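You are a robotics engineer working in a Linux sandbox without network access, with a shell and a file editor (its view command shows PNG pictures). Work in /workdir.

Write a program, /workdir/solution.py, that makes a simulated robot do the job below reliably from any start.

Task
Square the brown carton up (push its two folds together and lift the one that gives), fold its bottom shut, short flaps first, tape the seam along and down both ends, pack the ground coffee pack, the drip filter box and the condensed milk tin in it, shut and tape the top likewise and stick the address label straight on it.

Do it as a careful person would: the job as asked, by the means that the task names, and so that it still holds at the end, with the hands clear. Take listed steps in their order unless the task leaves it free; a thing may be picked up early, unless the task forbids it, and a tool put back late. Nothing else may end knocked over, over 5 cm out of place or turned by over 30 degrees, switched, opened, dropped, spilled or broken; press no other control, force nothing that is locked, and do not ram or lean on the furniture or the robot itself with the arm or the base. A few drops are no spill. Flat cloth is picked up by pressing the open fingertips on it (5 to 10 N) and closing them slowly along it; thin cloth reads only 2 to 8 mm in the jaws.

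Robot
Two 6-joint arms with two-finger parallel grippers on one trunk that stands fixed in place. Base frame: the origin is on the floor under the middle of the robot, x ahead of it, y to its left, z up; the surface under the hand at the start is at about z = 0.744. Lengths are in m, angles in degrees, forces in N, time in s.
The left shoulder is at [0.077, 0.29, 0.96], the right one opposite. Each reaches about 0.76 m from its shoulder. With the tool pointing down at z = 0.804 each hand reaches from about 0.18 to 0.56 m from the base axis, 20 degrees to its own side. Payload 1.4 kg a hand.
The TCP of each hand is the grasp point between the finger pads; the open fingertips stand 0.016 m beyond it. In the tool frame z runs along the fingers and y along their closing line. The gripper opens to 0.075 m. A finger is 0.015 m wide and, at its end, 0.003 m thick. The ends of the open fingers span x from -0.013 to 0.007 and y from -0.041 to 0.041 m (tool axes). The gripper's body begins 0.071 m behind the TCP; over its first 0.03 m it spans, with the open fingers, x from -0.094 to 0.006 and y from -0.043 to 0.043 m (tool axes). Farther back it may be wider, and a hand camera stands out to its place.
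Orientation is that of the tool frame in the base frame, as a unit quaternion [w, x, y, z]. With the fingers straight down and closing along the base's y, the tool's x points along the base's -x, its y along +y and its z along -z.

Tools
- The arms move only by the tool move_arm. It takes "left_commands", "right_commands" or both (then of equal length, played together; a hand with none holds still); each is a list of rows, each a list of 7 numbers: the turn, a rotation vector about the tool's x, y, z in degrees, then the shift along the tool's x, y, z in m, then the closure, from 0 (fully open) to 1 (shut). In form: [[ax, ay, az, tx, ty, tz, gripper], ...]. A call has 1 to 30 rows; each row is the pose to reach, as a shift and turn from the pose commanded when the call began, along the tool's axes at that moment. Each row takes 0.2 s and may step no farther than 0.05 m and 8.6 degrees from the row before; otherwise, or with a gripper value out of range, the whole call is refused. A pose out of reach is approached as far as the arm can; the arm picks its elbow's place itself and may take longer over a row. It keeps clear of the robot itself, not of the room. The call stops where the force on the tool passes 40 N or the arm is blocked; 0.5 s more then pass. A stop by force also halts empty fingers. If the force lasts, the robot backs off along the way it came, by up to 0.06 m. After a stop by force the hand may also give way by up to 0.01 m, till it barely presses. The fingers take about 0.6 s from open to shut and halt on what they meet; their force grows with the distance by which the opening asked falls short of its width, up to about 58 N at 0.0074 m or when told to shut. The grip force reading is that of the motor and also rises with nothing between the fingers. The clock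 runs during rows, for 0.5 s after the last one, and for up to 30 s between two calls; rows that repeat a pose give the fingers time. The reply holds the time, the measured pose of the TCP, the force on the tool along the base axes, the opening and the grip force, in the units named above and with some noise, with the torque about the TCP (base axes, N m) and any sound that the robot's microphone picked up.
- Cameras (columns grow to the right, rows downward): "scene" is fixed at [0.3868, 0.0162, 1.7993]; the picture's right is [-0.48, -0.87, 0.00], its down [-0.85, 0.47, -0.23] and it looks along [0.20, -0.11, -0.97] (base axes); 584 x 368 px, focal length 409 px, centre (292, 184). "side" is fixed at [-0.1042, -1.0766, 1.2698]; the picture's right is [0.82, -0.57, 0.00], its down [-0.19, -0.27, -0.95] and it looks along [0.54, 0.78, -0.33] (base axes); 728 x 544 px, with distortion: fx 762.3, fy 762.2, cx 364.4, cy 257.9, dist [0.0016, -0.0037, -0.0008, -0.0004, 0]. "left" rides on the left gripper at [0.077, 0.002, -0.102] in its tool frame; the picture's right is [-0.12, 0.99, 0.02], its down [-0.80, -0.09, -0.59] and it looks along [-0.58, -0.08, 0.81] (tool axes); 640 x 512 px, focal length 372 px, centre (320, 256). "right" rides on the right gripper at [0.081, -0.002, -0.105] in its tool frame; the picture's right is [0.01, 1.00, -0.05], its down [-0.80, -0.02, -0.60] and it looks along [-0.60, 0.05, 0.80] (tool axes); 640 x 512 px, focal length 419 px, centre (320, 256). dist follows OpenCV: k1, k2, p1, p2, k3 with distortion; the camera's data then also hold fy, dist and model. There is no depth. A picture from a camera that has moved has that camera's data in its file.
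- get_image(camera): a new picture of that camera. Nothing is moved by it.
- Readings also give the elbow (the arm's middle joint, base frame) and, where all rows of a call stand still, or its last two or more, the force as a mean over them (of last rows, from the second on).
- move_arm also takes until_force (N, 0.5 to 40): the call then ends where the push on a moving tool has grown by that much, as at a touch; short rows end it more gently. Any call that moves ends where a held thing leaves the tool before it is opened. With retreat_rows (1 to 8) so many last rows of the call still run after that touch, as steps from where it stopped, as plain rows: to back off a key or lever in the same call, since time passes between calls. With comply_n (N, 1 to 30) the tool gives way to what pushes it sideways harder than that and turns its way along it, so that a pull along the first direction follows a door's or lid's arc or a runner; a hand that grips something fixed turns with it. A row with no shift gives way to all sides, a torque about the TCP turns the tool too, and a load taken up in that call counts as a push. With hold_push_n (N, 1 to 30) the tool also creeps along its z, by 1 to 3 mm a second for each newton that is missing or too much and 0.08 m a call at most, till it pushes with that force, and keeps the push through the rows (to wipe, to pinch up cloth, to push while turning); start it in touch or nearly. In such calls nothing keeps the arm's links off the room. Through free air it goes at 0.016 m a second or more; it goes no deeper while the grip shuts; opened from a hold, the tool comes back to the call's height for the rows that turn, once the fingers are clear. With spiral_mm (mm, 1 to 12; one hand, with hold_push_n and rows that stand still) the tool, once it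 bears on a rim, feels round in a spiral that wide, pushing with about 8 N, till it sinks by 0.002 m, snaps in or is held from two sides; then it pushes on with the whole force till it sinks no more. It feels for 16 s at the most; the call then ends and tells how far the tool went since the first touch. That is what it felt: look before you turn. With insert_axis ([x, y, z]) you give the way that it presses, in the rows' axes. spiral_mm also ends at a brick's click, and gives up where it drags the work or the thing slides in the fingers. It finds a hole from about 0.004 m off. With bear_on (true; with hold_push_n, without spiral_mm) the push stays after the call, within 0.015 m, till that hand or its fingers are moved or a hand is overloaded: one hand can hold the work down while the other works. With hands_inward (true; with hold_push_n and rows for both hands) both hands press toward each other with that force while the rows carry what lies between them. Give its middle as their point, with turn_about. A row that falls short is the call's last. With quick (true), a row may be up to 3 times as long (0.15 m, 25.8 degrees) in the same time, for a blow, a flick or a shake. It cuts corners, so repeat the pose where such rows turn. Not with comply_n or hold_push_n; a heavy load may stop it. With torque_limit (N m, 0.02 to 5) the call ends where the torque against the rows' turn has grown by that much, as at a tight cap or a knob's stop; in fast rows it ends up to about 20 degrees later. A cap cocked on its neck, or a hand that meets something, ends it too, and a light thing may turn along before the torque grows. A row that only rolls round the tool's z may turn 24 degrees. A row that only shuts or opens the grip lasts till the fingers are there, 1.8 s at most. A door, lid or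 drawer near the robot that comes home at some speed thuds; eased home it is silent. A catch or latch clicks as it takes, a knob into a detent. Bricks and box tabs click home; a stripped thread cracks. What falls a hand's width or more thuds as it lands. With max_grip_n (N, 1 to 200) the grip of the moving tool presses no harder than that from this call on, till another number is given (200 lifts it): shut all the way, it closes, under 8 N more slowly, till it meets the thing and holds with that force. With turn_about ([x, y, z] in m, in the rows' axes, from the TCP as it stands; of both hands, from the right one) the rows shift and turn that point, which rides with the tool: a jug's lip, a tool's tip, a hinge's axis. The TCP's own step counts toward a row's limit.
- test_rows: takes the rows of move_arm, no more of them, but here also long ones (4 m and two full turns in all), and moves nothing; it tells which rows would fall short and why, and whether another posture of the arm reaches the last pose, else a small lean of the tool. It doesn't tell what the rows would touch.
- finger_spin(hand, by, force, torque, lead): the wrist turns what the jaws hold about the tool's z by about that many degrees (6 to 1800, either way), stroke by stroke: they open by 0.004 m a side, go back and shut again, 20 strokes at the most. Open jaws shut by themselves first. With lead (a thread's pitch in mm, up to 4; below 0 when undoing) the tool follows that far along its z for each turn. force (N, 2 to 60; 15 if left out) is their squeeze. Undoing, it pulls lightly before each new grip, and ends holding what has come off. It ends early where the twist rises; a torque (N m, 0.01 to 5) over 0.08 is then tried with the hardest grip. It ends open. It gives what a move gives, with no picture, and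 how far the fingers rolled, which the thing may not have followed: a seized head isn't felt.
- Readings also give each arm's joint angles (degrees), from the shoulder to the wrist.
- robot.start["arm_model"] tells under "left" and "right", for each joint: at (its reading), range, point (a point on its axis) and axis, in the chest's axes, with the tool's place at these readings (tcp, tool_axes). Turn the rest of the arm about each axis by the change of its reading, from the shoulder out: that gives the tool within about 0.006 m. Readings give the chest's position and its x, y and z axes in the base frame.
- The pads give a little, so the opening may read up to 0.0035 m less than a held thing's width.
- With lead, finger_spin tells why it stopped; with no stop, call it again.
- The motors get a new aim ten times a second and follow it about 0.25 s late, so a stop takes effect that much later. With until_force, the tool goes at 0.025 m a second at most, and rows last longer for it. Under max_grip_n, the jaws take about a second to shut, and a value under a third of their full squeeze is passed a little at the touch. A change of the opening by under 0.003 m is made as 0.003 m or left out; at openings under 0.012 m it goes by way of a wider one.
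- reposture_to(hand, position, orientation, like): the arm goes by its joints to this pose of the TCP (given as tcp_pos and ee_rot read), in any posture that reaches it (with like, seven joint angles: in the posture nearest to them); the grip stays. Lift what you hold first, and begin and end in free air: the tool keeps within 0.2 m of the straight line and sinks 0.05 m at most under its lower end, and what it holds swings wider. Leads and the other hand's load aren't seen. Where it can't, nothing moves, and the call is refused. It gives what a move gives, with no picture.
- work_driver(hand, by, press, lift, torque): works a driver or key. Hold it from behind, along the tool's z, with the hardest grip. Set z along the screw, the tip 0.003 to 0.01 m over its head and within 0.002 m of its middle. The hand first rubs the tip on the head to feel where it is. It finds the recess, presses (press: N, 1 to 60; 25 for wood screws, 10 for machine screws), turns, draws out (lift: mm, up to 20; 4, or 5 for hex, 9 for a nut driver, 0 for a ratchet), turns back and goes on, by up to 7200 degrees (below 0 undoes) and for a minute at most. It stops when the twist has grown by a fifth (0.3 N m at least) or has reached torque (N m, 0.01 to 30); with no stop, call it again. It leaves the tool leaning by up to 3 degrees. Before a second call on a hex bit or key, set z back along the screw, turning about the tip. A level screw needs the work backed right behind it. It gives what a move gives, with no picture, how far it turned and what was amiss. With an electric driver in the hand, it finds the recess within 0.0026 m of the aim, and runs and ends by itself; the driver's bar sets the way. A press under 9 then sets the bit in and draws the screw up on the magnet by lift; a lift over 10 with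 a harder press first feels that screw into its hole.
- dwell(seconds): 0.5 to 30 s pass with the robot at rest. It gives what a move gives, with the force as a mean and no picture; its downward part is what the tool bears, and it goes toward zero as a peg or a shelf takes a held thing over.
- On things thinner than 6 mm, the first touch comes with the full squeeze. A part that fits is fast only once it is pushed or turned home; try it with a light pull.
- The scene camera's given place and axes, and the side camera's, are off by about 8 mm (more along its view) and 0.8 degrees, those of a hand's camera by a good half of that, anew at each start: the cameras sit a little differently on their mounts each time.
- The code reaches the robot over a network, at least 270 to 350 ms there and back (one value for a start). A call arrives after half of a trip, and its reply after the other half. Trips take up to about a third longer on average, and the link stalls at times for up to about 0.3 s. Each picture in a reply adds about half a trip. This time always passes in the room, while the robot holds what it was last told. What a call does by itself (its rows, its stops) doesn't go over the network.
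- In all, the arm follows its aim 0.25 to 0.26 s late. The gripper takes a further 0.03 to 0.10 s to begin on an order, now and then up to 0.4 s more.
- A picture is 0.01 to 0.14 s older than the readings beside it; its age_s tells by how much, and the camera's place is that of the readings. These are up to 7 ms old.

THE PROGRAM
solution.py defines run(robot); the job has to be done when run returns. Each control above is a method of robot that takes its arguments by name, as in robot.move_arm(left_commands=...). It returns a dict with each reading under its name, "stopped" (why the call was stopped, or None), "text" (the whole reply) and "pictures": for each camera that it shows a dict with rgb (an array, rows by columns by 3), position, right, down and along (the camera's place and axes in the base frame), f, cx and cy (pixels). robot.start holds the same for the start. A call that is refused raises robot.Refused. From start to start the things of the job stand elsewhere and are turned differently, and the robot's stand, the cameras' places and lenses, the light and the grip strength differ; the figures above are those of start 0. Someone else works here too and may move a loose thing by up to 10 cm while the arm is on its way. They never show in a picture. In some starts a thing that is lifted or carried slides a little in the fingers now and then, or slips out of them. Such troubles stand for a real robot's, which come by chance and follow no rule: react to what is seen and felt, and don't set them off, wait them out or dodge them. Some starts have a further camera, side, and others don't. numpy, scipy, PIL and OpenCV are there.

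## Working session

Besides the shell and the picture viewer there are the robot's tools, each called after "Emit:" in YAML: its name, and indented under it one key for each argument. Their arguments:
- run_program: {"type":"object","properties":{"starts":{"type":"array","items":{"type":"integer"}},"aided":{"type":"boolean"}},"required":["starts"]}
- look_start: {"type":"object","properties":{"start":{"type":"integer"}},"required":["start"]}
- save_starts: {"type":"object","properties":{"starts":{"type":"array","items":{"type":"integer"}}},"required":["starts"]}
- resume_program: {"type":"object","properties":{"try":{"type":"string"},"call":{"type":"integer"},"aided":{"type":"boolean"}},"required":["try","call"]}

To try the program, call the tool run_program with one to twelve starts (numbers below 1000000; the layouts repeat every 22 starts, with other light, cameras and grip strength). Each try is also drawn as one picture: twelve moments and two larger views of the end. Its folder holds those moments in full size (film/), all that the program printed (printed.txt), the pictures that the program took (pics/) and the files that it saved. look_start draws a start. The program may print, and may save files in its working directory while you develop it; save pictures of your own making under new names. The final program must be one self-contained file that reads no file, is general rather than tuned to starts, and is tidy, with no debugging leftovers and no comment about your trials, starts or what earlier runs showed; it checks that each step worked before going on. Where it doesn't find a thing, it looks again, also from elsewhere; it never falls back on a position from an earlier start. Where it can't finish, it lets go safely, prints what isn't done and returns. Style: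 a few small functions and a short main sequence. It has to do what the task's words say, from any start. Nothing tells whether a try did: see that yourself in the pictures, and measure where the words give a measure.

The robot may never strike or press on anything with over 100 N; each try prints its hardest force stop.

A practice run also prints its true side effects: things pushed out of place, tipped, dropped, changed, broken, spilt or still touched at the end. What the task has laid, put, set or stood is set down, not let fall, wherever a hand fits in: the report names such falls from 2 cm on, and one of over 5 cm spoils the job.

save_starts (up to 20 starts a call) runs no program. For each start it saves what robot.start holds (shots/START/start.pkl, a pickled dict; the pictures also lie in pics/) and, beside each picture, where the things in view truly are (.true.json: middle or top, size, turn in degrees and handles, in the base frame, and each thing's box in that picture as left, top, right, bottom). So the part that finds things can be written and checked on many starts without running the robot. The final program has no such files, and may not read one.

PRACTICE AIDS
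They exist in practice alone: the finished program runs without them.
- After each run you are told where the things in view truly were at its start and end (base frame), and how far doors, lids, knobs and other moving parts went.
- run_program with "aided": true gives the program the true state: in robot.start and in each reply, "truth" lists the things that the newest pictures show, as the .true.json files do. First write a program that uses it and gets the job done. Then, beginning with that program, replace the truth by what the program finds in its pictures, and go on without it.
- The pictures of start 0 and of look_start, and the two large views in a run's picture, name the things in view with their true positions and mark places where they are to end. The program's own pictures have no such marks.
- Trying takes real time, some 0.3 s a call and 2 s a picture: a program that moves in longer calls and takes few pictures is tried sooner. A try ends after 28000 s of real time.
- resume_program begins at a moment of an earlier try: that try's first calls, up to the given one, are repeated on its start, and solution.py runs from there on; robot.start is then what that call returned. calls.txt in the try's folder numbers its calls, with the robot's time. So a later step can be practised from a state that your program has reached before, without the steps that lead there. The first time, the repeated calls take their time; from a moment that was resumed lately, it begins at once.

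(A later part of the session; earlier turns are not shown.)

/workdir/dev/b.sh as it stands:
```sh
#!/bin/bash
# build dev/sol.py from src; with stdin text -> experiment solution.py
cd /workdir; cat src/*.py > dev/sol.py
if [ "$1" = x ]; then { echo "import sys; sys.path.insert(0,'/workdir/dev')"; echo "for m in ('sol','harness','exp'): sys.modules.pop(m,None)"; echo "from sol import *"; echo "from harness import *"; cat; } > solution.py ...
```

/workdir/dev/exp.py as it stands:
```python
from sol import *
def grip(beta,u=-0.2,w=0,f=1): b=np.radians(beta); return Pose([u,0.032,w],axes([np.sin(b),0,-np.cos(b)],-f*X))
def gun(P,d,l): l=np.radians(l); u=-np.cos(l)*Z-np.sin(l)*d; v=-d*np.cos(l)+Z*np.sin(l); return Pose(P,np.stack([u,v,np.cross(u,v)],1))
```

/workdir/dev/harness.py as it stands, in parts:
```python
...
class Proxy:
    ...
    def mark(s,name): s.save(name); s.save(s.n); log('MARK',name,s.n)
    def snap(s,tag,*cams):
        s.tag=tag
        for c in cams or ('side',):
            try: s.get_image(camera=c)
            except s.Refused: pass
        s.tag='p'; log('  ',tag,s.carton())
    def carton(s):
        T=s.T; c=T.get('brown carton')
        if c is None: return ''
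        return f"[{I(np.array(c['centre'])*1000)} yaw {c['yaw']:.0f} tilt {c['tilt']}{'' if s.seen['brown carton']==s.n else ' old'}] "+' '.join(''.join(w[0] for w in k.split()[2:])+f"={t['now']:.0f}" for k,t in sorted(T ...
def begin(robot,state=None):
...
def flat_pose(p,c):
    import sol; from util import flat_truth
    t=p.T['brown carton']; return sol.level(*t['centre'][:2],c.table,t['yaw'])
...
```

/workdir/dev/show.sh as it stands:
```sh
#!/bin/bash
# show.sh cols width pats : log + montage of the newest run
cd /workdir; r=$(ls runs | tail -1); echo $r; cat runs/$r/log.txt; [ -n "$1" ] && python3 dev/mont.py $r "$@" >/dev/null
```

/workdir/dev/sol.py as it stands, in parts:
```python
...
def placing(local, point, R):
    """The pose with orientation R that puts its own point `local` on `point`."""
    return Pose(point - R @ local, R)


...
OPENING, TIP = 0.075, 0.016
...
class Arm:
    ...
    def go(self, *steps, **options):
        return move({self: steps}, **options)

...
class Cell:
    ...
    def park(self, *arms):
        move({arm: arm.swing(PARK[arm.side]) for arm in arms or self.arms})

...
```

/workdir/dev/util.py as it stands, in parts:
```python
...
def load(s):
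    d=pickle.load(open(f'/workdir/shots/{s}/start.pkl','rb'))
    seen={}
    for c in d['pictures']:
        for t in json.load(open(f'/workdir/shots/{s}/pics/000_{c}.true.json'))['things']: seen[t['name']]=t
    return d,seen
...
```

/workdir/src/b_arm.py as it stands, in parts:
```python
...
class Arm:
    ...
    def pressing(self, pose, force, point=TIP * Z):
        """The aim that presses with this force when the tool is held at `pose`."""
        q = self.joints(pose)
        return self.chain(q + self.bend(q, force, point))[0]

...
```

View /workdir/start0/pics/000_scene.png

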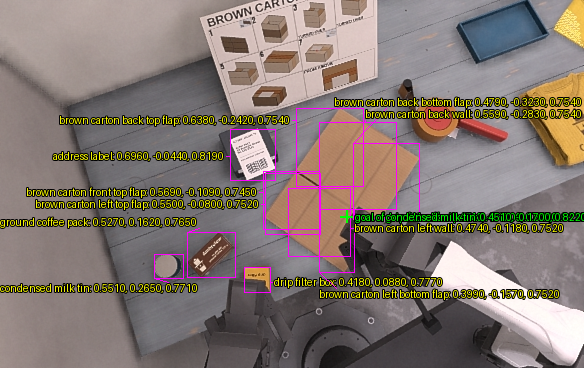

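View /workdir/start0/pics/000_side.png

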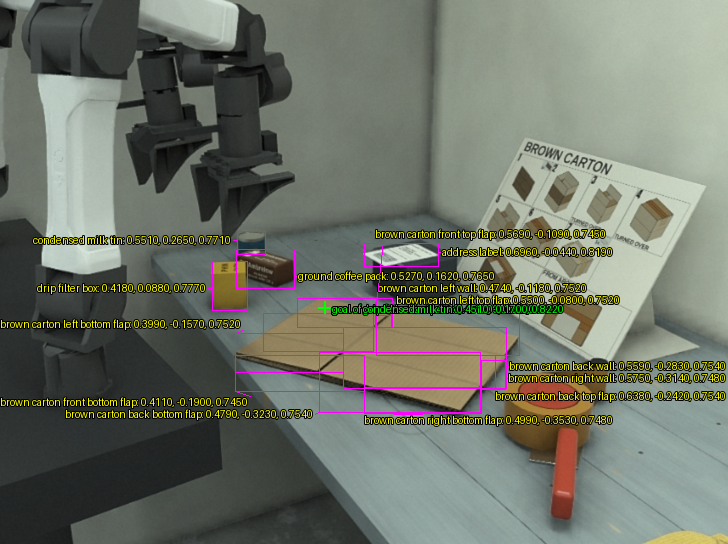

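```bash
cd /workdir && ls pics; ls runs/018_start3 runs/020_start3 | head -60; cat runs/018_start3/log.txt | tail -30; python3 -c "
import json
d=json.load(open('shots/3/pics/000_scene.true.json'))
print([k for k in d])
for t in d['things']: print(t)
"
```

```text
all_ortho.png
all_scene.png
all_side.png
m.png
runs/018_start3:
089_b_side.pkl
089_b_side.png
098_c_side.pkl
098_c_side.png
calls.txt
film
film.png
log.txt
pics
printed.txt
solution.py
st
stiff.txt

runs/020_start3:
078_a_right.pkl
078_a_right.png
080_b_right.pkl
080_b_right.png
081_b_side.pkl
081_b_side.png
085_c_side.pkl
085_c_side.png
088_d_side.pkl
088_d_side.png
090_e_side.pkl
090_e_side.png
calls.txt
film
film.png
log.txt
pics
printed.txt
solution.py
st
stiff.txt
#82 l 342,210,893 d=6,1,-1/1 F=0,0,-2 g=0 | r 368,-146,911  F=3,-1,8 g=0
#83 l 244,292,1088 d=3,-3,0/1 F=0,-1,-2 g=0 | r 368,-145,911  F=2,-2,9 g=0
[361,-17,751 yaw -86 tilt 0] lw=87
#84 r 358,-75,900 d=-4,3,5/2 F=-2,-2,3 g=0
115 [361,-17,751 yaw -86 tilt 0] lw=114
#85 r 366,-121,912 d=1,7,3/2 F=3,1,4 g=0
[361,-17,751 yaw -86 tilt 0] lw=96
#86 r 355,-35,868 d=-4,1,3/2 F=-2,-2,4 g=0
135 [361,-17,751 yaw -86 tilt 0] lw=135
#87 r 368,-129,906 d=2,-1,-3/1 F=4,1,0 g=0
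[362,-16,751 yaw -86 tilt 0] lw=94
#88 r 354,-9,824 d=-3,-3,2/1 F=0,-1,3 g=0
155 [353,88,751 yaw -86 tilt 0] lw=112
   b [353,92,751 yaw -86 tilt 0] lw=109
#90 r 360,-22,858 d=2,0,-3/1 F=2,1,-1 g=0
140 [353,104,751 yaw -86 tilt 0] lw=89
#91 r 362,-49,887 d=2,0,-3/1 F=1,1,-2 g=0
125 [353,104,751 yaw -86 tilt 0] lw=78
#92 r 364,-84,908 d=1,0,-3/1 F=0,0,-2 g=0
110 [353,104,751 yaw -86 tilt 0] lw=78
#93 r 366,-111,916 d=2,0,-3/1 F=1,1,-2 g=0
100 [353,104,751 yaw -86 tilt 0] lw=78
#94 r 368,-137,921 d=2,1,-2/1 F=3,1,-1 g=0
90 [353,104,751 yaw -86 tilt 0] lw=78
#95 r 370,-137,949 d=3,1,-4/1 F=0,1,-2 g=0
#96 l 241,294,1088  F=0,-2,-1 g=0 | r 366,-138,950  F=0,0,-2 g=0
[353,104,751 yaw -86 tilt 0] lw=78
#97 l 241,294,1088  F=1,-2,-2 g=0 | r 366,-138,950  F=0,0,-1 g=0
   c [353,104,751 yaw -86 tilt 0] lw=78
MARK end 98
['time_s', 'things']
{'name': 'brown carton', 'centre': [0.365, -0.091, 0.751], 'size': [0.22, 0.101, 0.004], 'yaw': -83.0, 'tilt': 0, 'foot_top_z': [0.749, 0.752]}
{'name': 'ground coffee pack', 'centre': [0.311, 0.262, 0.77], 'size': [0.12, 0.059, 0.041], 'yaw': -73.0, 'tilt': 0, 'foot_top_z': [0.749, 0.79]}
{'name': 'brown carton inside', 'top': [0.32, -0.096, 0.827], 'size': [0.208, 0.138], 'yaw': -83.0}
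{'name': 'drip filter box', 'centre': [0.309, 0.133, 0.784], 'size': [0.056, 0.056, 0.07], 'yaw': -24.0, 'tilt': 0, 'foot_top_z': [0.749, 0.819], 'box': [314, 124, 335, 150]}
{'name': 'condensed milk tin', 'centre': [0.382, 0.287, 0.777], 'size': [0.056, 0.056, 0.057], 'yaw': -39.0, 'tilt': 0, 'foot_top_z': [0.749, 0.805], 'box': [370, 128, 393, 152]}
{'name': 'address label', 'centre': [0.615, 0.224, 0.824], 'size': [0.076, 0.114, 0.0], 'yaw': -56.0, 'tilt': 0, 'foot_top_z': [0.823, 0.825], 'box': [378, 195, 428, 241]}
{'name': 'brown carton left bottom flap', 'centre': [0.276, -0.066, 0.757], 'handles': [[0.249, -0.094, 0.758]], 'moves': 'turns', 'axis': [0.12, -0.99, 0.03], 'pivot': [0.314, -0.062, 0.757], 'now': 0.0, 'shut_open': [90.0, 0.0], 'box': [233, 138, 286, 178]}
{'name': 'brown carton front bottom flap', 'centre': [0.276, -0.102, 0.751], 'handles': [[0.243, -0.07, 0.751]], 'moves': 'turns', 'axis': [-0.12, 0.99, 0.0], 'pivot': [0.314, -0.097, 0.751], 'now': 0.0, 'shut_open': [90.0, 0.0], 'box': [231, 143, 257, 177]}
{'name': 'brown carton left wall', 'centre': [0.36, -0.056, 0.757], 'moves': 'turns', 'axis': [-0.99, -0.12, 0.0], 'pivot': [0.369, -0.131, 0.758], 'now': 2.0, 'shut_open': [90.0, 0.0], 'box': [244, 155, 303, 205]}
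{'name': 'brown carton left top flap', 'centre': [0.445, -0.046, 0.757], 'handles': [[0.474, -0.042, 0.757]], 'moves': 'turns', 'axis': [-0.12, 0.99, -0.03], 'pivot': [0.407, -0.05, 0.757], 'now': 0.0, 'shut_open': [90.0, 0.0], 'box': [260, 181, 315, 227]}
{'name': 'brown carton back bottom flap', 'centre': [0.295, -0.251, 0.76], 'handles': [[0.269, -0.29, 0.76]], 'moves': 'turns', 'axis': [0.12, -0.99, 0.0], 'pivot': [0.333, -0.246, 0.76], 'now': 0.0, 'shut_open': [90.0, 0.0], 'box': [167, 157, 242, 213]}
{'name': 'brown carton front top flap', 'centre': [0.453, -0.08, 0.751], 'handles': [[0.482, -0.077, 0.751]], 'moves': 'turns', 'axis': [0.12, -0.99, 0.0], 'pivot': [0.415, -0.085, 0.751], 'now': 0.0, 'shut_open': [90.0, 0.0], 'box': [252, 203, 315, 241]}
{'name': 'brown carton back wall', 'centre': [0.383, -0.24, 0.76], 'moves': 'turns', 'axis': [-0.99, -0.12, 0.0], 'pivot': [0.396, -0.349, 0.758], 'now': 178.0, 'shut_open': [90.0, 0.0], 'box': [177, 177, 260, 245]}
{'name': 'brown carton right bottom flap', 'centre': [0.303, -0.285, 0.753], 'handles': [[0.27, -0.265, 0.752]], 'moves': 'turns', 'axis': [-0.12, 0.99, -0.03], 'pivot': [0.341, -0.28, 0.753], 'now': -0.0, 'shut_open': [90.0, 0.0]}
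{'name': 'brown carton right wall', 'centre': [0.387, -0.275, 0.753], 'moves': 'turns', 'axis': [-0.99, -0.12, 0.0], 'pivot': [0.378, -0.2, 0.752], 'now': 2.0, 'shut_open': [90.0, 0.0]}
{'name': 'brown carton back top flap', 'centre': [0.471, -0.229, 0.76], 'handles': [[0.501, -0.225, 0.76]], 'moves': 'turns', 'axis': [-0.12, 0.99, 0.0], 'pivot': [0.433, -0.234, 0.76], 'now': 0.0, 'shut_open': [90.0, 0.0], 'box': [194, 207, 271, 268]}
```

```bash
cd /workdir && ls runs/003_start0 runs/004_start0 runs/005_start10 runs/006_start16 runs/019_start3 runs/021_start3| tr '\n' ' '; cat dev/mont.py
```

```text
runs/003_start0: calls.txt film film.png pics printed.txt solution.py  runs/004_start0: 003_a_right.pkl 003_a_right.png 004_a_scene.pkl 004_a_scene.png 005_a_side.pkl 005_a_side.png 007_b_right.pkl 007_b_right.png 009_c_right.pkl 009_c_right.png 011_d_right.pkl 011_d_right.png 013_e_right.pkl 013_e_right.png 016_f_right.pkl 016_f_right.png 017_f_side.pkl 017_f_side.png 019_g_left.pkl 019_g_left.png 020_g_side.pkl 020_g_side.png calls.txt film film.png log.txt pics printed.txt solution.py  runs/005_start10: 002_a_right.pkl 002_a_right.png 003_a_scene.pkl 003_a_scene.png 005_b_right.pkl 005_b_right.png 009_c_right.pkl 009_c_right.png 010_c_side.pkl 010_c_side.png 012_d_right.pkl 012_d_right.png 013_d_side.pkl 013_d_side.png 015_e_left.pkl 015_e_left.png 016_e_scene.pkl 016_e_scene.png 017_e_side.pkl 017_e_side.png 019_f_left.pkl 019_f_left.png 021_g_left.pkl 021_g_left.png 023_h_left.pkl 023_h_left.png calls.txt film film.png log.txt pics printed.txt solution.py  runs/006_start16: 001_a_scene.pkl 001_a_scene.png 007_b_side.pkl 007_b_side.png 008_b_left.pkl 008_b_left.png 009_b_right.pkl 009_b_right.png 012_c_side.pkl 012_c_side.png 015_d20_side.pkl 015_d20_side.png 018_d50_side.pkl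 018_d50_side.png 022_d90_side.pkl 022_d90_side.png 025_d110_side.pkl 025_d110_side.png 028_e_side.pkl 028_e_side.png 029_e_scene.pkl 029_e_scene.png calls.txt film film.png log.txt pics printed.txt solution.py state_25.pkl  runs/019_start3: 072_a_right.pkl 072_a_right.png 075_b_left.pkl 075_b_left.png 076_b_right.pkl 076_b_right.png 077_b_side.pkl 077_b_side.png 081_c_left.pkl 081_c_left.png 082_c_side.pkl 082_c_side.png 085_d_left.pkl 085_d_left.png 086_d_right.pkl 086_d_right.png 087_d_side.pkl 087_d_side.png 089_e_left.pkl 089_e_left.png 090_e_right.pkl 090_e_right.png 091_e_side.pkl 091_e_side.png calls.txt film film.png log.txt pics printed.txt solution.py st stiff.txt  runs/021_start3: 094_a_side.pkl 094_a_side.png 096_a_side.pkl 096_a_side.png 100_a_side.pkl 100_a_side.png 102_a_side.pkl 102_a_side.png 106_a_side.pkl 106_a_side.png 108_a_side.pkl 108_a_side.png 112_a_side.pkl 112_a_side.png 114_a_side.pkl 114_a_side.png calls.txt film film.png log.txt pics printed.txt solution.py st stiff.txt import sys,glob,cv2,numpy as np,os
# usage: mont.py run cols width patterns...
run=sorted(glob.glob(f'/workdir/runs/{sys.argv[1]}*'))[-1]; cols=int(sys.argv[2]); W=int(sys.argv[3])
fs=[f for pat in sys.argv[4:] for f in sorted(glob.glob(f'{run}/{pat}.png'))]
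ims=[]
cv2.imwrite('/workdir/pics/m.png',np.zeros((8,8,3),np.uint8))
for f in fs:
    im=cv2.imread(f); c=os.environ.get('CROP')
    if c and 'side' in f: x0,y0,x1,y1=map(int,c.split(',')); im=im[y0:y1,x0:x1]
    k=W/im.shape[1]; im=cv2.resize(im,(W,int(im.shape[0]*k)),interpolation=cv2.INTER_AREA if k<1 else cv2.INTER_CUBIC)
    cv2.putText(im,os.path.basename(f)[:-4],(3,14),0,0.5,(0,255,255),1); ims.append(im)
rows=[]
for i in range(0,len(ims),cols):
    r=ims[i:i+cols]; H=max(x.shape[0] for x in r)
    r=[np.pad(x,((0,H-x.shape[0]),(0,0),(0,0))) for x in r]+[np.zeros((H,W,3),np.uint8)]*(cols-len(r))
    rows.append(np.hstack(r))
cv2.imwrite('/workdir/pics/m.png',np.vstack(rows)); print(run,len(fs))
```

View /workdir/pics/all_ortho.png

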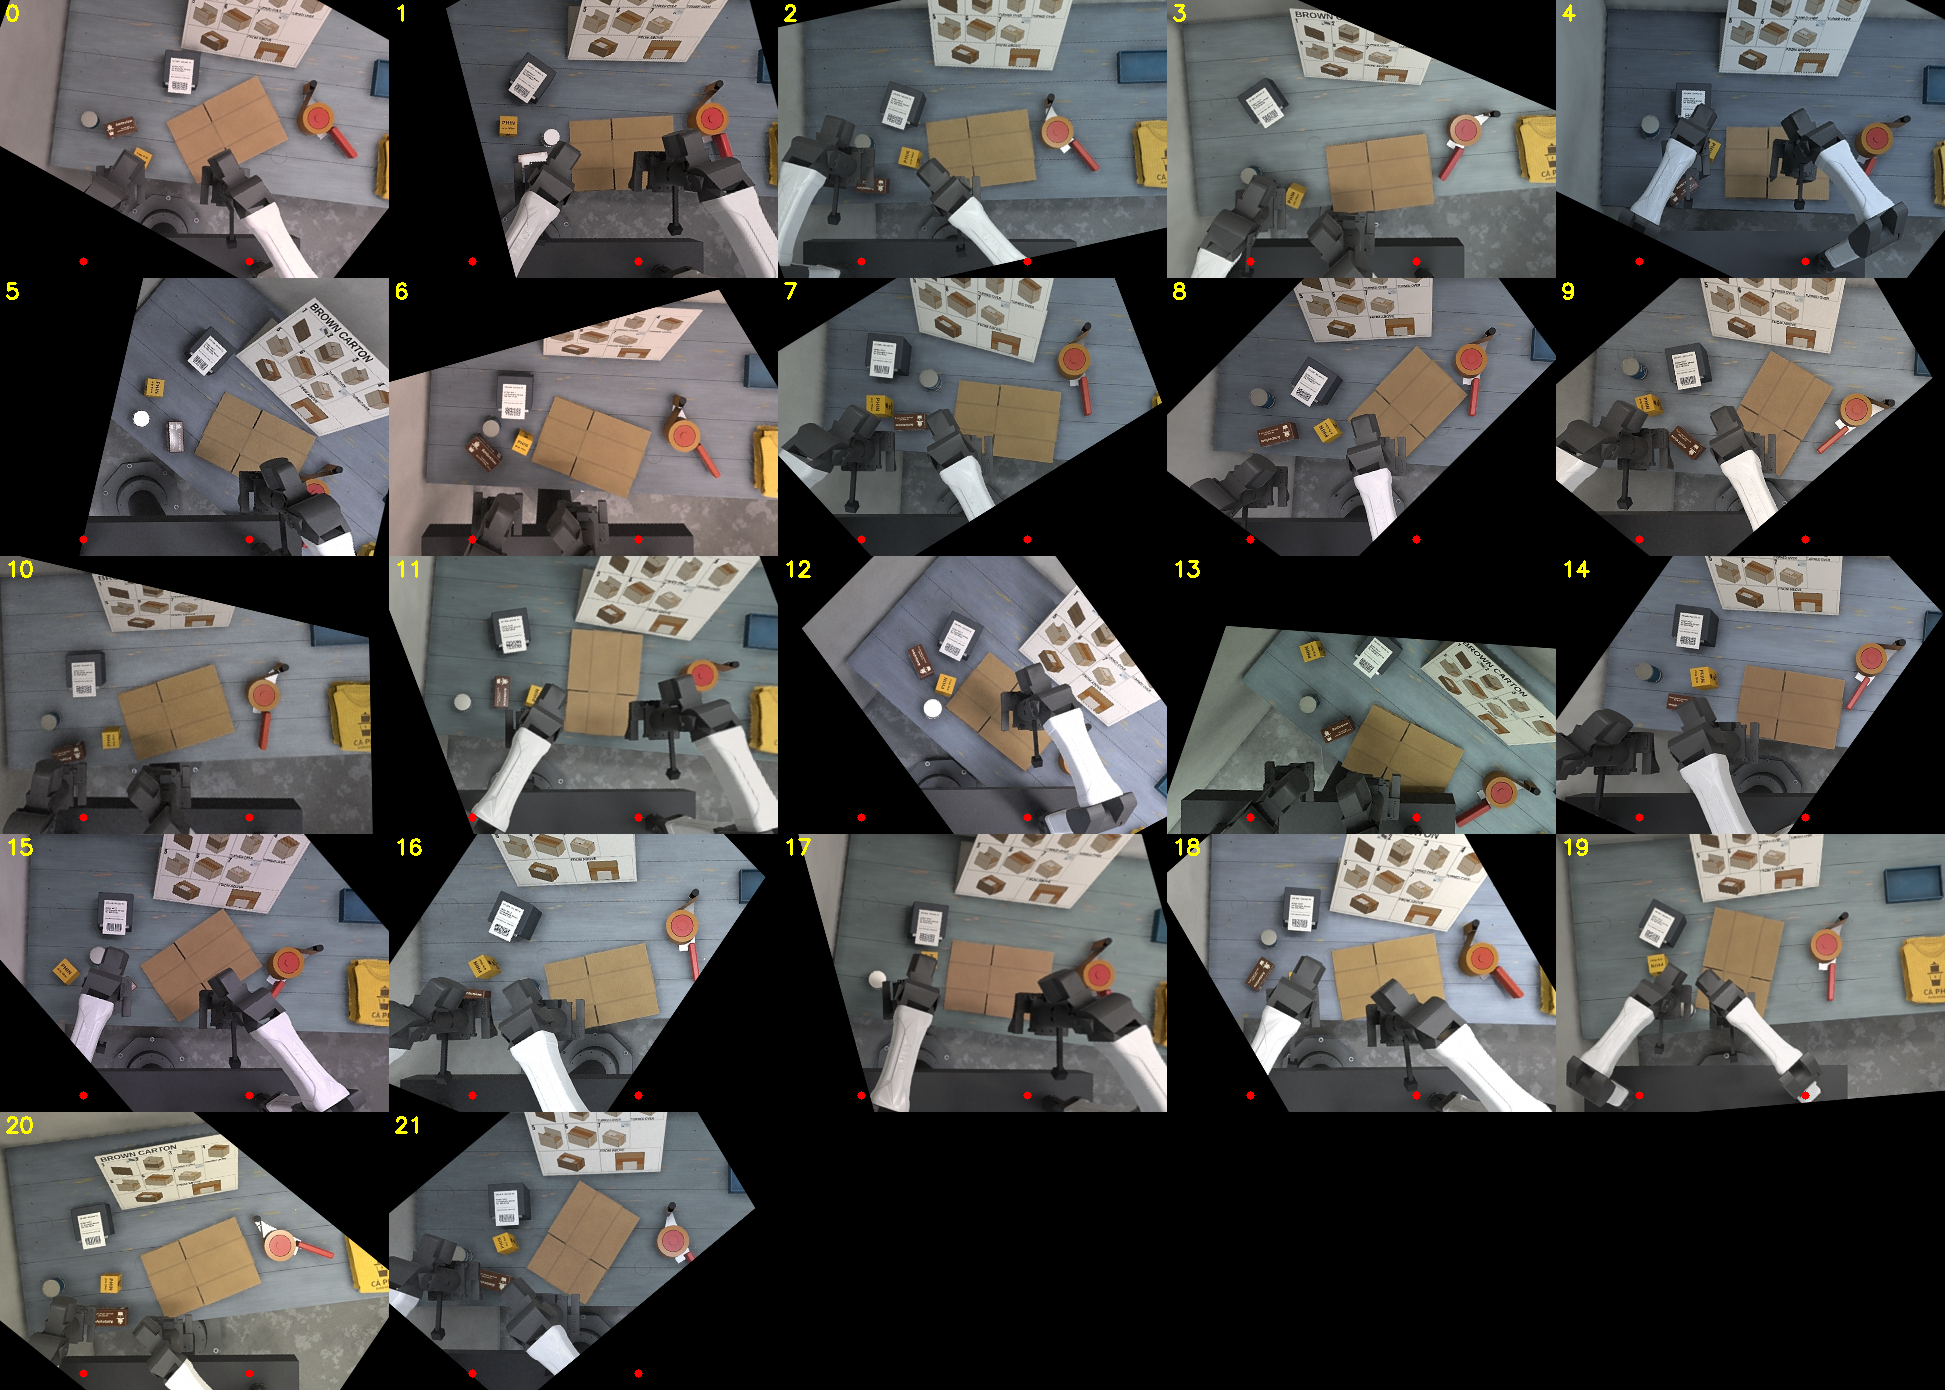

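```bash
cd /workdir && python3 dev/mont.py 019 3 560 '072*' '076*' '081*' '085*' '089*' '090*'
```

```text
/workdir/runs/019_start3 6
```

View /workdir/pics/m.png

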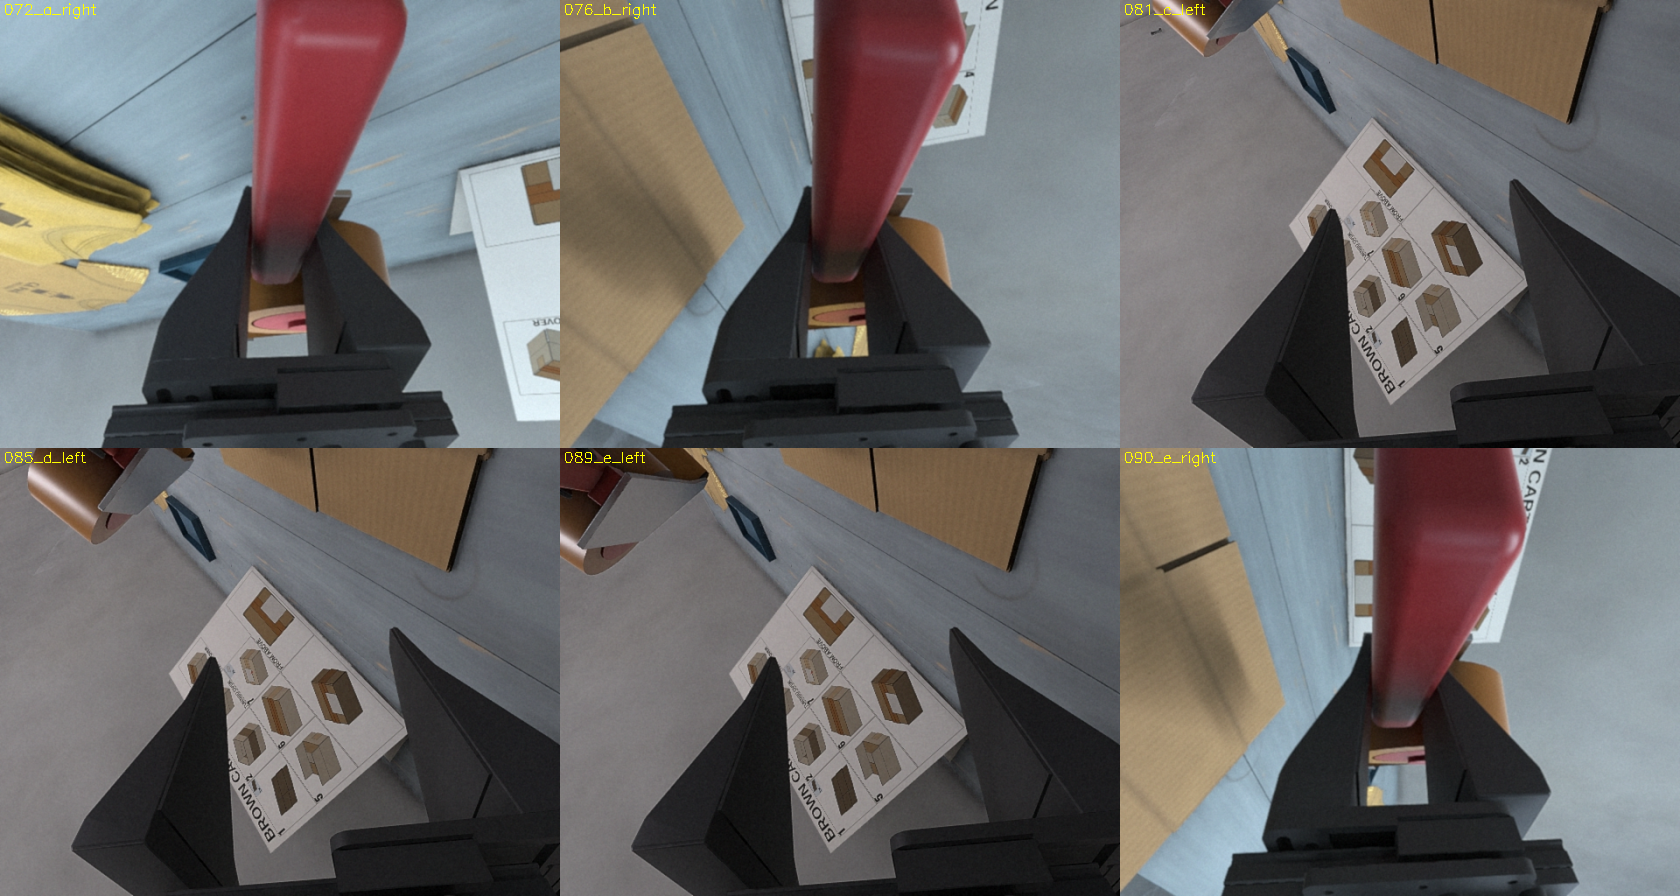

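```bash
cd /workdir && cat runs/015_start3/solution.py runs/017_start3/solution.py runs/018_start3/solution.py runs/020_start3/solution.py; cat dev/s1.py
```

```text
import sys; sys.path.insert(0,'/workdir/dev')
for m in ('sol','harness','exp'): sys.modules.pop(m,None)
from sol import *
from harness import *
def run(robot):
    p,c=begin(robot,('014','clear')); C=flat_pose(p,c); L,R=c.arms
    ex,ey=C.R[:,0],C.R[:,1]
    RL=axes(.5*ex-Z,-ey); RR=axes(-.5*ex-Z,-ey)
    tip=np.array([-0.003,0,TIP])
    A=placing(tip,C([-0.111,0,0.002]),RL); B=placing(tip,C([0.262,0,0.0065]),RR)
    move({L:[SHUT,*L.swing(L.solve(A+0.1*Z-0.015*ex))],R:[SHUT,*R.swing(R.solve(B+0.1*Z+0.015*ex))]})
    move({L:[A-0.010*ex+0.005*Z],R:[B+0.012*ex+0.005*Z]},speed=0.06)
    L.go(L.pressing(A-0.01*ex-0.003*Z,-15*Z),speed=0.04); R.settle(B+0.012*ex)
    p.snap('a','left','right','side')
    p.mark('pre')
    a=L.pose; b=R.aim
    R.go(b-0.018*ex,speed=0.02); b=R.aim; log(p.carton())
    for F in (5,10,16,22,28):
        move({L:[L.pressing(a,-12*Z+0.7*F*ex)],R:[R.pressing(b,-F*ex)]},speed=0.03); log(p.carton(),I(C.inverse()(L.pose(tip))*1e4),I(C.inverse()(R.pose(tip))*1e4))
    p.snap('b','left','right','side')
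    move({R:[R.aim+0.03*Z-0.003*ex]},speed=0.03); p.snap('c','left','right','side')
import sys; sys.path.insert(0,'/workdir/dev')
for m in ('sol','harness','exp'): sys.modules.pop(m,None)
from sol import *
from harness import *
def run(robot):
    p,c=begin(robot,('015','pre')); C=flat_pose(p,c); L,R=c.arms
    ex,ey=C.R[:,0],C.R[:,1]
    tip=np.array([-0.003,0,TIP])
    a=L.pose; b=R.aim
    R.go(b-0.03*ex+0.003*Z,speed=0.02); b=R.aim
    move({L:[L.pressing(a,-8*Z+15*ex)],R:[R.pressing(b,-20*ex)]},speed=0.03); log(p.carton())
    C=flat_pose(p,c)
    def at(th,r,F):
        t=np.radians(th); P=C([0.11+r*np.cos(t)+0.004,0,0.0037+r*np.sin(t)])
        return R.pressing(placing(tip,P,b.R),F*unit(C([-0.11,0,0])-P))
    for th,r,F in ((12,.15,22),(25,.15,15),(40,.15,6),(55,.149,2),(70,.149,0),(85,.149,0)):
        move({L:[L.pressing(a,-8*Z+F/2*ex)],R:[at(th,r,F)]},speed=0.05); log(th,p.carton())
    p.snap('b'); p.mark('85')
    for th,r in ((80,.156),(70,.16),(60,.165),(40,.18)):
        R.go(at(th,r,0),speed=0.05); log(th,p.carton())
    p.dwell(seconds=3); log(p.carton())
    p.snap('c','side','scene'); p.mark('end')
import sys; sys.path.insert(0,'/workdir/dev')
for m in ('sol','harness','exp'): sys.modules.pop(m,None)
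from sol import *
from harness import *
def run(robot):
    p,c=begin(robot,('017',80)); C=flat_pose(p,c); L,R=c.arms
    ex,ey=C.R[:,0],C.R[:,1]
    tip=np.array([-0.003,0,TIP]); b=R.aim
    def at(th,r,F=0):
        t=np.radians(th); P=C([0.11+r*np.cos(t)+0.004,0,0.0037+r*np.sin(t)])
        return R.pressing(placing(tip,P,b.R),-F*Z)
    R.go(at(88,.15,6),speed=0.03); L.go(L.aim+0.02*Z-0.03*ex,L.aim+0.15*Z-0.1*ex); c.park(L); log(p.carton())
    for top in (115,135,155):
        R.go(*[at(th,.15,3) for th in range(95,top+1,10)],speed=0.05); log(top,p.carton())
        if top==155: break
        R.go(*[at(th,.15,3) for th in range(top,85,-10)],speed=0.05); log(p.carton())
    p.snap('b')
    for th in (140,125,110,100,90): R.go(at(th,.15+(155-th)*0.00015),speed=0.04); log(th,p.carton())
    R.go(R.aim+0.03*Z); p.dwell(seconds=3); log(p.carton()); p.dwell(seconds=10)
    p.snap('c','side'); p.mark('end')
import sys; sys.path.insert(0,'/workdir/dev')
for m in ('sol','harness','exp'): sys.modules.pop(m,None)
from sol import *
from harness import *
from exp import *
def run(robot):
    p,c=begin(robot,('019',70)); C=flat_pose(p,c); L,R=c.arms
    G0=level(0.5,-0.448,c.table+0.029,-31)@Pose([0.141,-0.05,0]); H=G0.inverse()@R.pose
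    G1=level(0.46,-0.45,c.table+0.029,-90)@Pose([0.141,-0.05,0])
    R.go(R.aim+0.05*Z,G1@H+0.05*Z,speed=0.1); R.go(G1@H,speed=0.04); R.go(OPEN,OPEN,R.aim+0.1*Z)
    H=grip(20,-0.2,-0.004,-1); P=G1@H
    R.fly(P+0.1*Z,P+0.03*Z); R.go(P,speed=0.05); R.go(SHUT,SHUT); H=G1.inverse()@R.pose; H.p[1]=0.032; c.H=H
    R.go(P+0.15*Z,speed=0.1); p.snap('a','right')
    d=turn(110*Z)@X; S=C([0.2,0.08,0.0127+0.0125])
    R.fly(gun(S+0.15*Z,d,30)@H,gun(S+0.05*Z,d,30)@H); p.snap('b','right','side'); log(p.T.get('red tape gun'))
    for z in (0.025,0.01,-0.005):
        R.go(gun(S+z*Z,d,30)@H,speed=0.03); log(I(((R.pose@H.inverse()).p-S)*1000))
    p.snap('c','side'); p.mark('down')
    for s in (0.03,0.08):
        R.go(gun(S+z*Z+s*d,d,30)@H,speed=0.03); log(I(((R.pose@H.inverse()).p-S)*1000),p.carton())
    p.snap('d','side')
    R.go(R.aim+0.06*Z,speed=0.03); p.snap('e','side'); p.mark('end')
import sys; sys.path.insert(0,'/workdir/dev')
from sol import *; from harness import *
import itertools
pic,c,T=loadpic('/workdir/runs/014_start3/084_c_side.pkl')
def marg(a,p): q=a.joints(p); return min((q-JOINT_LOW).min(),(JOINT_HIGH-q).min())
def grip(beta,u=-0.2,flip=1): b=np.radians(beta); return Pose([u,0.032,0],axes([np.sin(b),0,-np.cos(b)],-flip*X))
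def gun(P,d,l): l=np.radians(l); u=-np.cos(l)*Z-np.sin(l)*d; v=-d*np.cos(l)+Z*np.sin(l); return Pose(P,np.stack([u,v,np.cross(u,v)],1))
def path(x,y,psi,l0,l1):
    d=turn(psi*Z)@X; out=[]
    for top in (0.74+0.181,0.74+0.108):
        O=np.array([x,y,top]); e=0.126
        out+=[gun(O-e*d-0.055*Z,d,l0),gun(O-e*d+0.0125*Z,d,l0),gun(O+0.0125*Z,d,(l0+l1)/2),gun(O+e*d+0.0125*Z,d,l1),gun(O+e*d-0.07*Z,d,l1),gun(O+e*d-0.07*Z,d,25)]
    return out
if __name__=='__main__':
  for a in (c.right,c.left):
   for beta in (-20,0,25,45):
    for x,y in ((0.38,-0.08),(0.45,-0.08),(0.42,-0.2)):
        row=[]
        for psi in range(-180,180,20):
            row.append(max(min(marg(a,g@grip(beta,flip=f)) for g in path(x,y,psi,l0,55)) for l0 in (0,25) for f in (1,-1)))
        print(a.side[0],beta,x,y,' '.join(f'{p}:{m:.0f}' for p,m in zip(range(-180,180,20),row) if m>0))
```

```bash
cd /workdir && dev/b.sh x <<'E'
def run(robot):
    p,c=begin(robot,('017',80)); C=flat_pose(p,c); L,R=c.arms
    ex,ey=C.R[:,0],C.R[:,1]
    tip=np.array([-0.003,0,TIP]); b=R.aim
    def at(th,r,F=0):
        t=np.radians(th); P=C([0.11+r*np.cos(t)+0.004,0,0.0037+r*np.sin(t)])
        return R.pressing(placing(tip,P,b.R),-F*Z)
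    R.go(at(88,.15,6),speed=0.03); L.go(L.aim+0.02*Z-0.03*ex,L.aim+0.15*Z-0.1*ex); c.park(L); log(p.carton())
    R.go(*[at(th,.15,4) for th in (95,105,115,125,135,146)],speed=0.05); log(p.carton())
    p.snap('a','side','right')
    R.go(*[at(th,.15,1) for th in (135,125,115,105,95,90)],speed=0.05); log(p.carton())
    R.go(R.aim+0.04*Z,speed=0.05); c.park(R); p.snap('b','side','scene'); p.mark('end')
E
```

```text
(no output)
```

Emit:
resume_program:
  try: "017_start3"
  call: 80
  aided: true

```text
start 3: the program ran to its end; ended at 167 s after 11 calls; force stops 0; side effects: parcel phin broken; picture: runs/022_start3/film.png
truly, at the start (base frame, m): brown carton middle [0.365, -0.091, 0.751], turned -83.0 degrees; ground coffee pack middle [0.311, 0.262, 0.77], turned -73.0 degrees; brown carton inside top [0.32, -0.096, 0.827], turned -83.0 degrees; drip filter box middle [0.309, 0.133, 0.784], turned -24.0 degrees; condensed milk tin middle [0.382, 0.287, 0.777], turned -39.0 degrees; address label middle [0.615, 0.224, 0.824], turned -56.0 degrees; brown carton left bottom flap middle [0.276, -0.066, 0.757], turned to 0.0 degrees (shut 90.0, open 0.0); brown carton front bottom flap middle [0.276, -0.102, 0.751], turned to 0.0 degrees (shut 90.0, open 0.0); brown carton left wall middle [0.36, -0.056, 0.757], turned to 2.0 degrees (shut 90.0, open 0.0); brown carton left top flap middle [0.445, -0.046, 0.757], turned to 0.0 degrees (shut 90.0, open 0.0); brown carton back bottom flap middle [0.295, -0.251, 0.76], turned to 0.0 degrees (shut 90.0, open 0.0); brown carton front top flap middle [0.453, -0.08, 0.751], turned to 0.0 degrees (shut 90.0, open 0.0); brown carton back wall middle [0.383, -0.24, 0.76], turned to 178.0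 degrees (shut 90.0, open 0.0); brown carton right bottom flap middle [0.303, -0.285, 0.753], turned to -0.0 degrees (shut 90.0, open 0.0); brown carton right wall middle [0.387, -0.275, 0.753], turned to 2.0 degrees (shut 90.0, open 0.0); brown carton back top flap middle [0.471, -0.229, 0.76], turned to 0.0 degrees (shut 90.0, open 0.0)
truly, at the end (base frame, m): brown carton middle [0.358, 0.017, 0.751], turned -87.0 degrees; ground coffee pack middle [0.311, 0.262, 0.77], turned -73.0 degrees; drip filter box middle [0.487, 0.308, 0.784], turned 1.0 degrees; condensed milk tin middle [0.382, 0.287, 0.777], turned -39.0 degrees; address label middle [0.615, 0.224, 0.824], turned -56.0 degrees; brown carton left bottom flap middle [0.267, 0.116, 0.827], turned to 0.0 degrees (shut 90.0, open 0.0); brown carton left wall middle [0.352, 0.121, 0.827], turned to 83.7 degrees (shut 90.0, open 0.0); brown carton back bottom flap middle [0.27, -0.004, 0.903], turned to 0.0 degrees (shut 90.0, open 0.0); brown carton back wall middle [0.359, 0.001, 0.903], turned to 96.3 degrees (shut 90.0, open 0.0); brown carton left top flap middle [0.436, 0.126, 0.827], turned to 0.0 degrees (shut 90.0, open 0.0); brown carton right bottom flap middle [0.28, -0.107, 0.827], turned to -0.0 degrees (shut 90.0, open 0.0); brown carton back top flap middle [0.448, 0.007, 0.903], turned to 0.0 degrees (shut 90.0, open 0.0); brown carton right wall middle [0.365, -0.102, 0.827], turned to 83.7 degrees (shut 90.0, open 0.0); brown carton front bottom flap middle [0.269, 0.012, 0.751], turned to 0.1 degrees (shut 90.0, open 0.0)
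truly, parts that move: brown carton left bottom flap turns from 90 (shut) to 0 (open) degrees: 0 at the start, 0 to 0 on the way, 0 at the end; brown carton front bottom flap turns from 90 (shut) to 0 (open) degrees: 0 at the start, 0 to 0.1 on the way, 0.1 at the end; brown carton left wall turns from 90 (shut) to 0 (open) degrees: 2 at the start, 2 to 135 on the way, 83.7 at the end; brown carton left top flap turns from 90 (shut) to 0 (open) degrees: 0 at the start, 0 to 0 on the way, 0 at the end; brown carton back bottom flap turns from 90 (shut) to 0 (open) degrees: 0 at the start, 0 to 0 on the way, 0 at the end; brown carton front top flap turns from 90 (shut) to 0 (open) degrees: 0 at the start, 0 to 0 on the way, 0 at the end; brown carton back wall turns from 90 (shut) to 0 (open) degrees: 178 at the start, 45 to 178 on the way, 96.3 at the end; brown carton right bottom flap turns from 90 (shut) to 0 (open) degrees: -0 at the start, -0 to -0 on the way, -0 at the end
```

```bash
cd /workdir && dev/show.sh 2 640 '0*'
```

```text
022_start3
#81 l 345,101,755  F=0,4,16 g=0 | r 368,-146,911 d=0,3,5/2 F=2,-2,9 g=0
#82 l 342,211,893 d=6,2,-1/1 F=0,0,-2 g=0 | r 368,-146,911  F=2,-1,7 g=0
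#83 l 244,292,1088 d=3,-2,0/1 F=0,-1,-2 g=0 | r 368,-146,911  F=1,-1,9 g=0
[361,-17,751 yaw -86 tilt 0] lw=86
#84 r 348,-12,862 d=-9,7,20/5 F=-1,-8,23 g=0
[355,9,751 yaw -87 tilt 0] lw=135
   a [355,9,751 yaw -87 tilt 0] lw=135
#87 r 369,-140,910 d=3,-1,-2/1 F=2,1,-1 g=0
[358,17,751 yaw -87 tilt 0] lw=84
#88 r 369,-139,949 d=2,0,-3/1 F=1,0,-2 g=0
#89 r 217,-352,1111 d=3,3,2/1 F=0,1,1 g=0
   b [358,17,751 yaw -87 tilt 0] lw=84
MARK end 91
```

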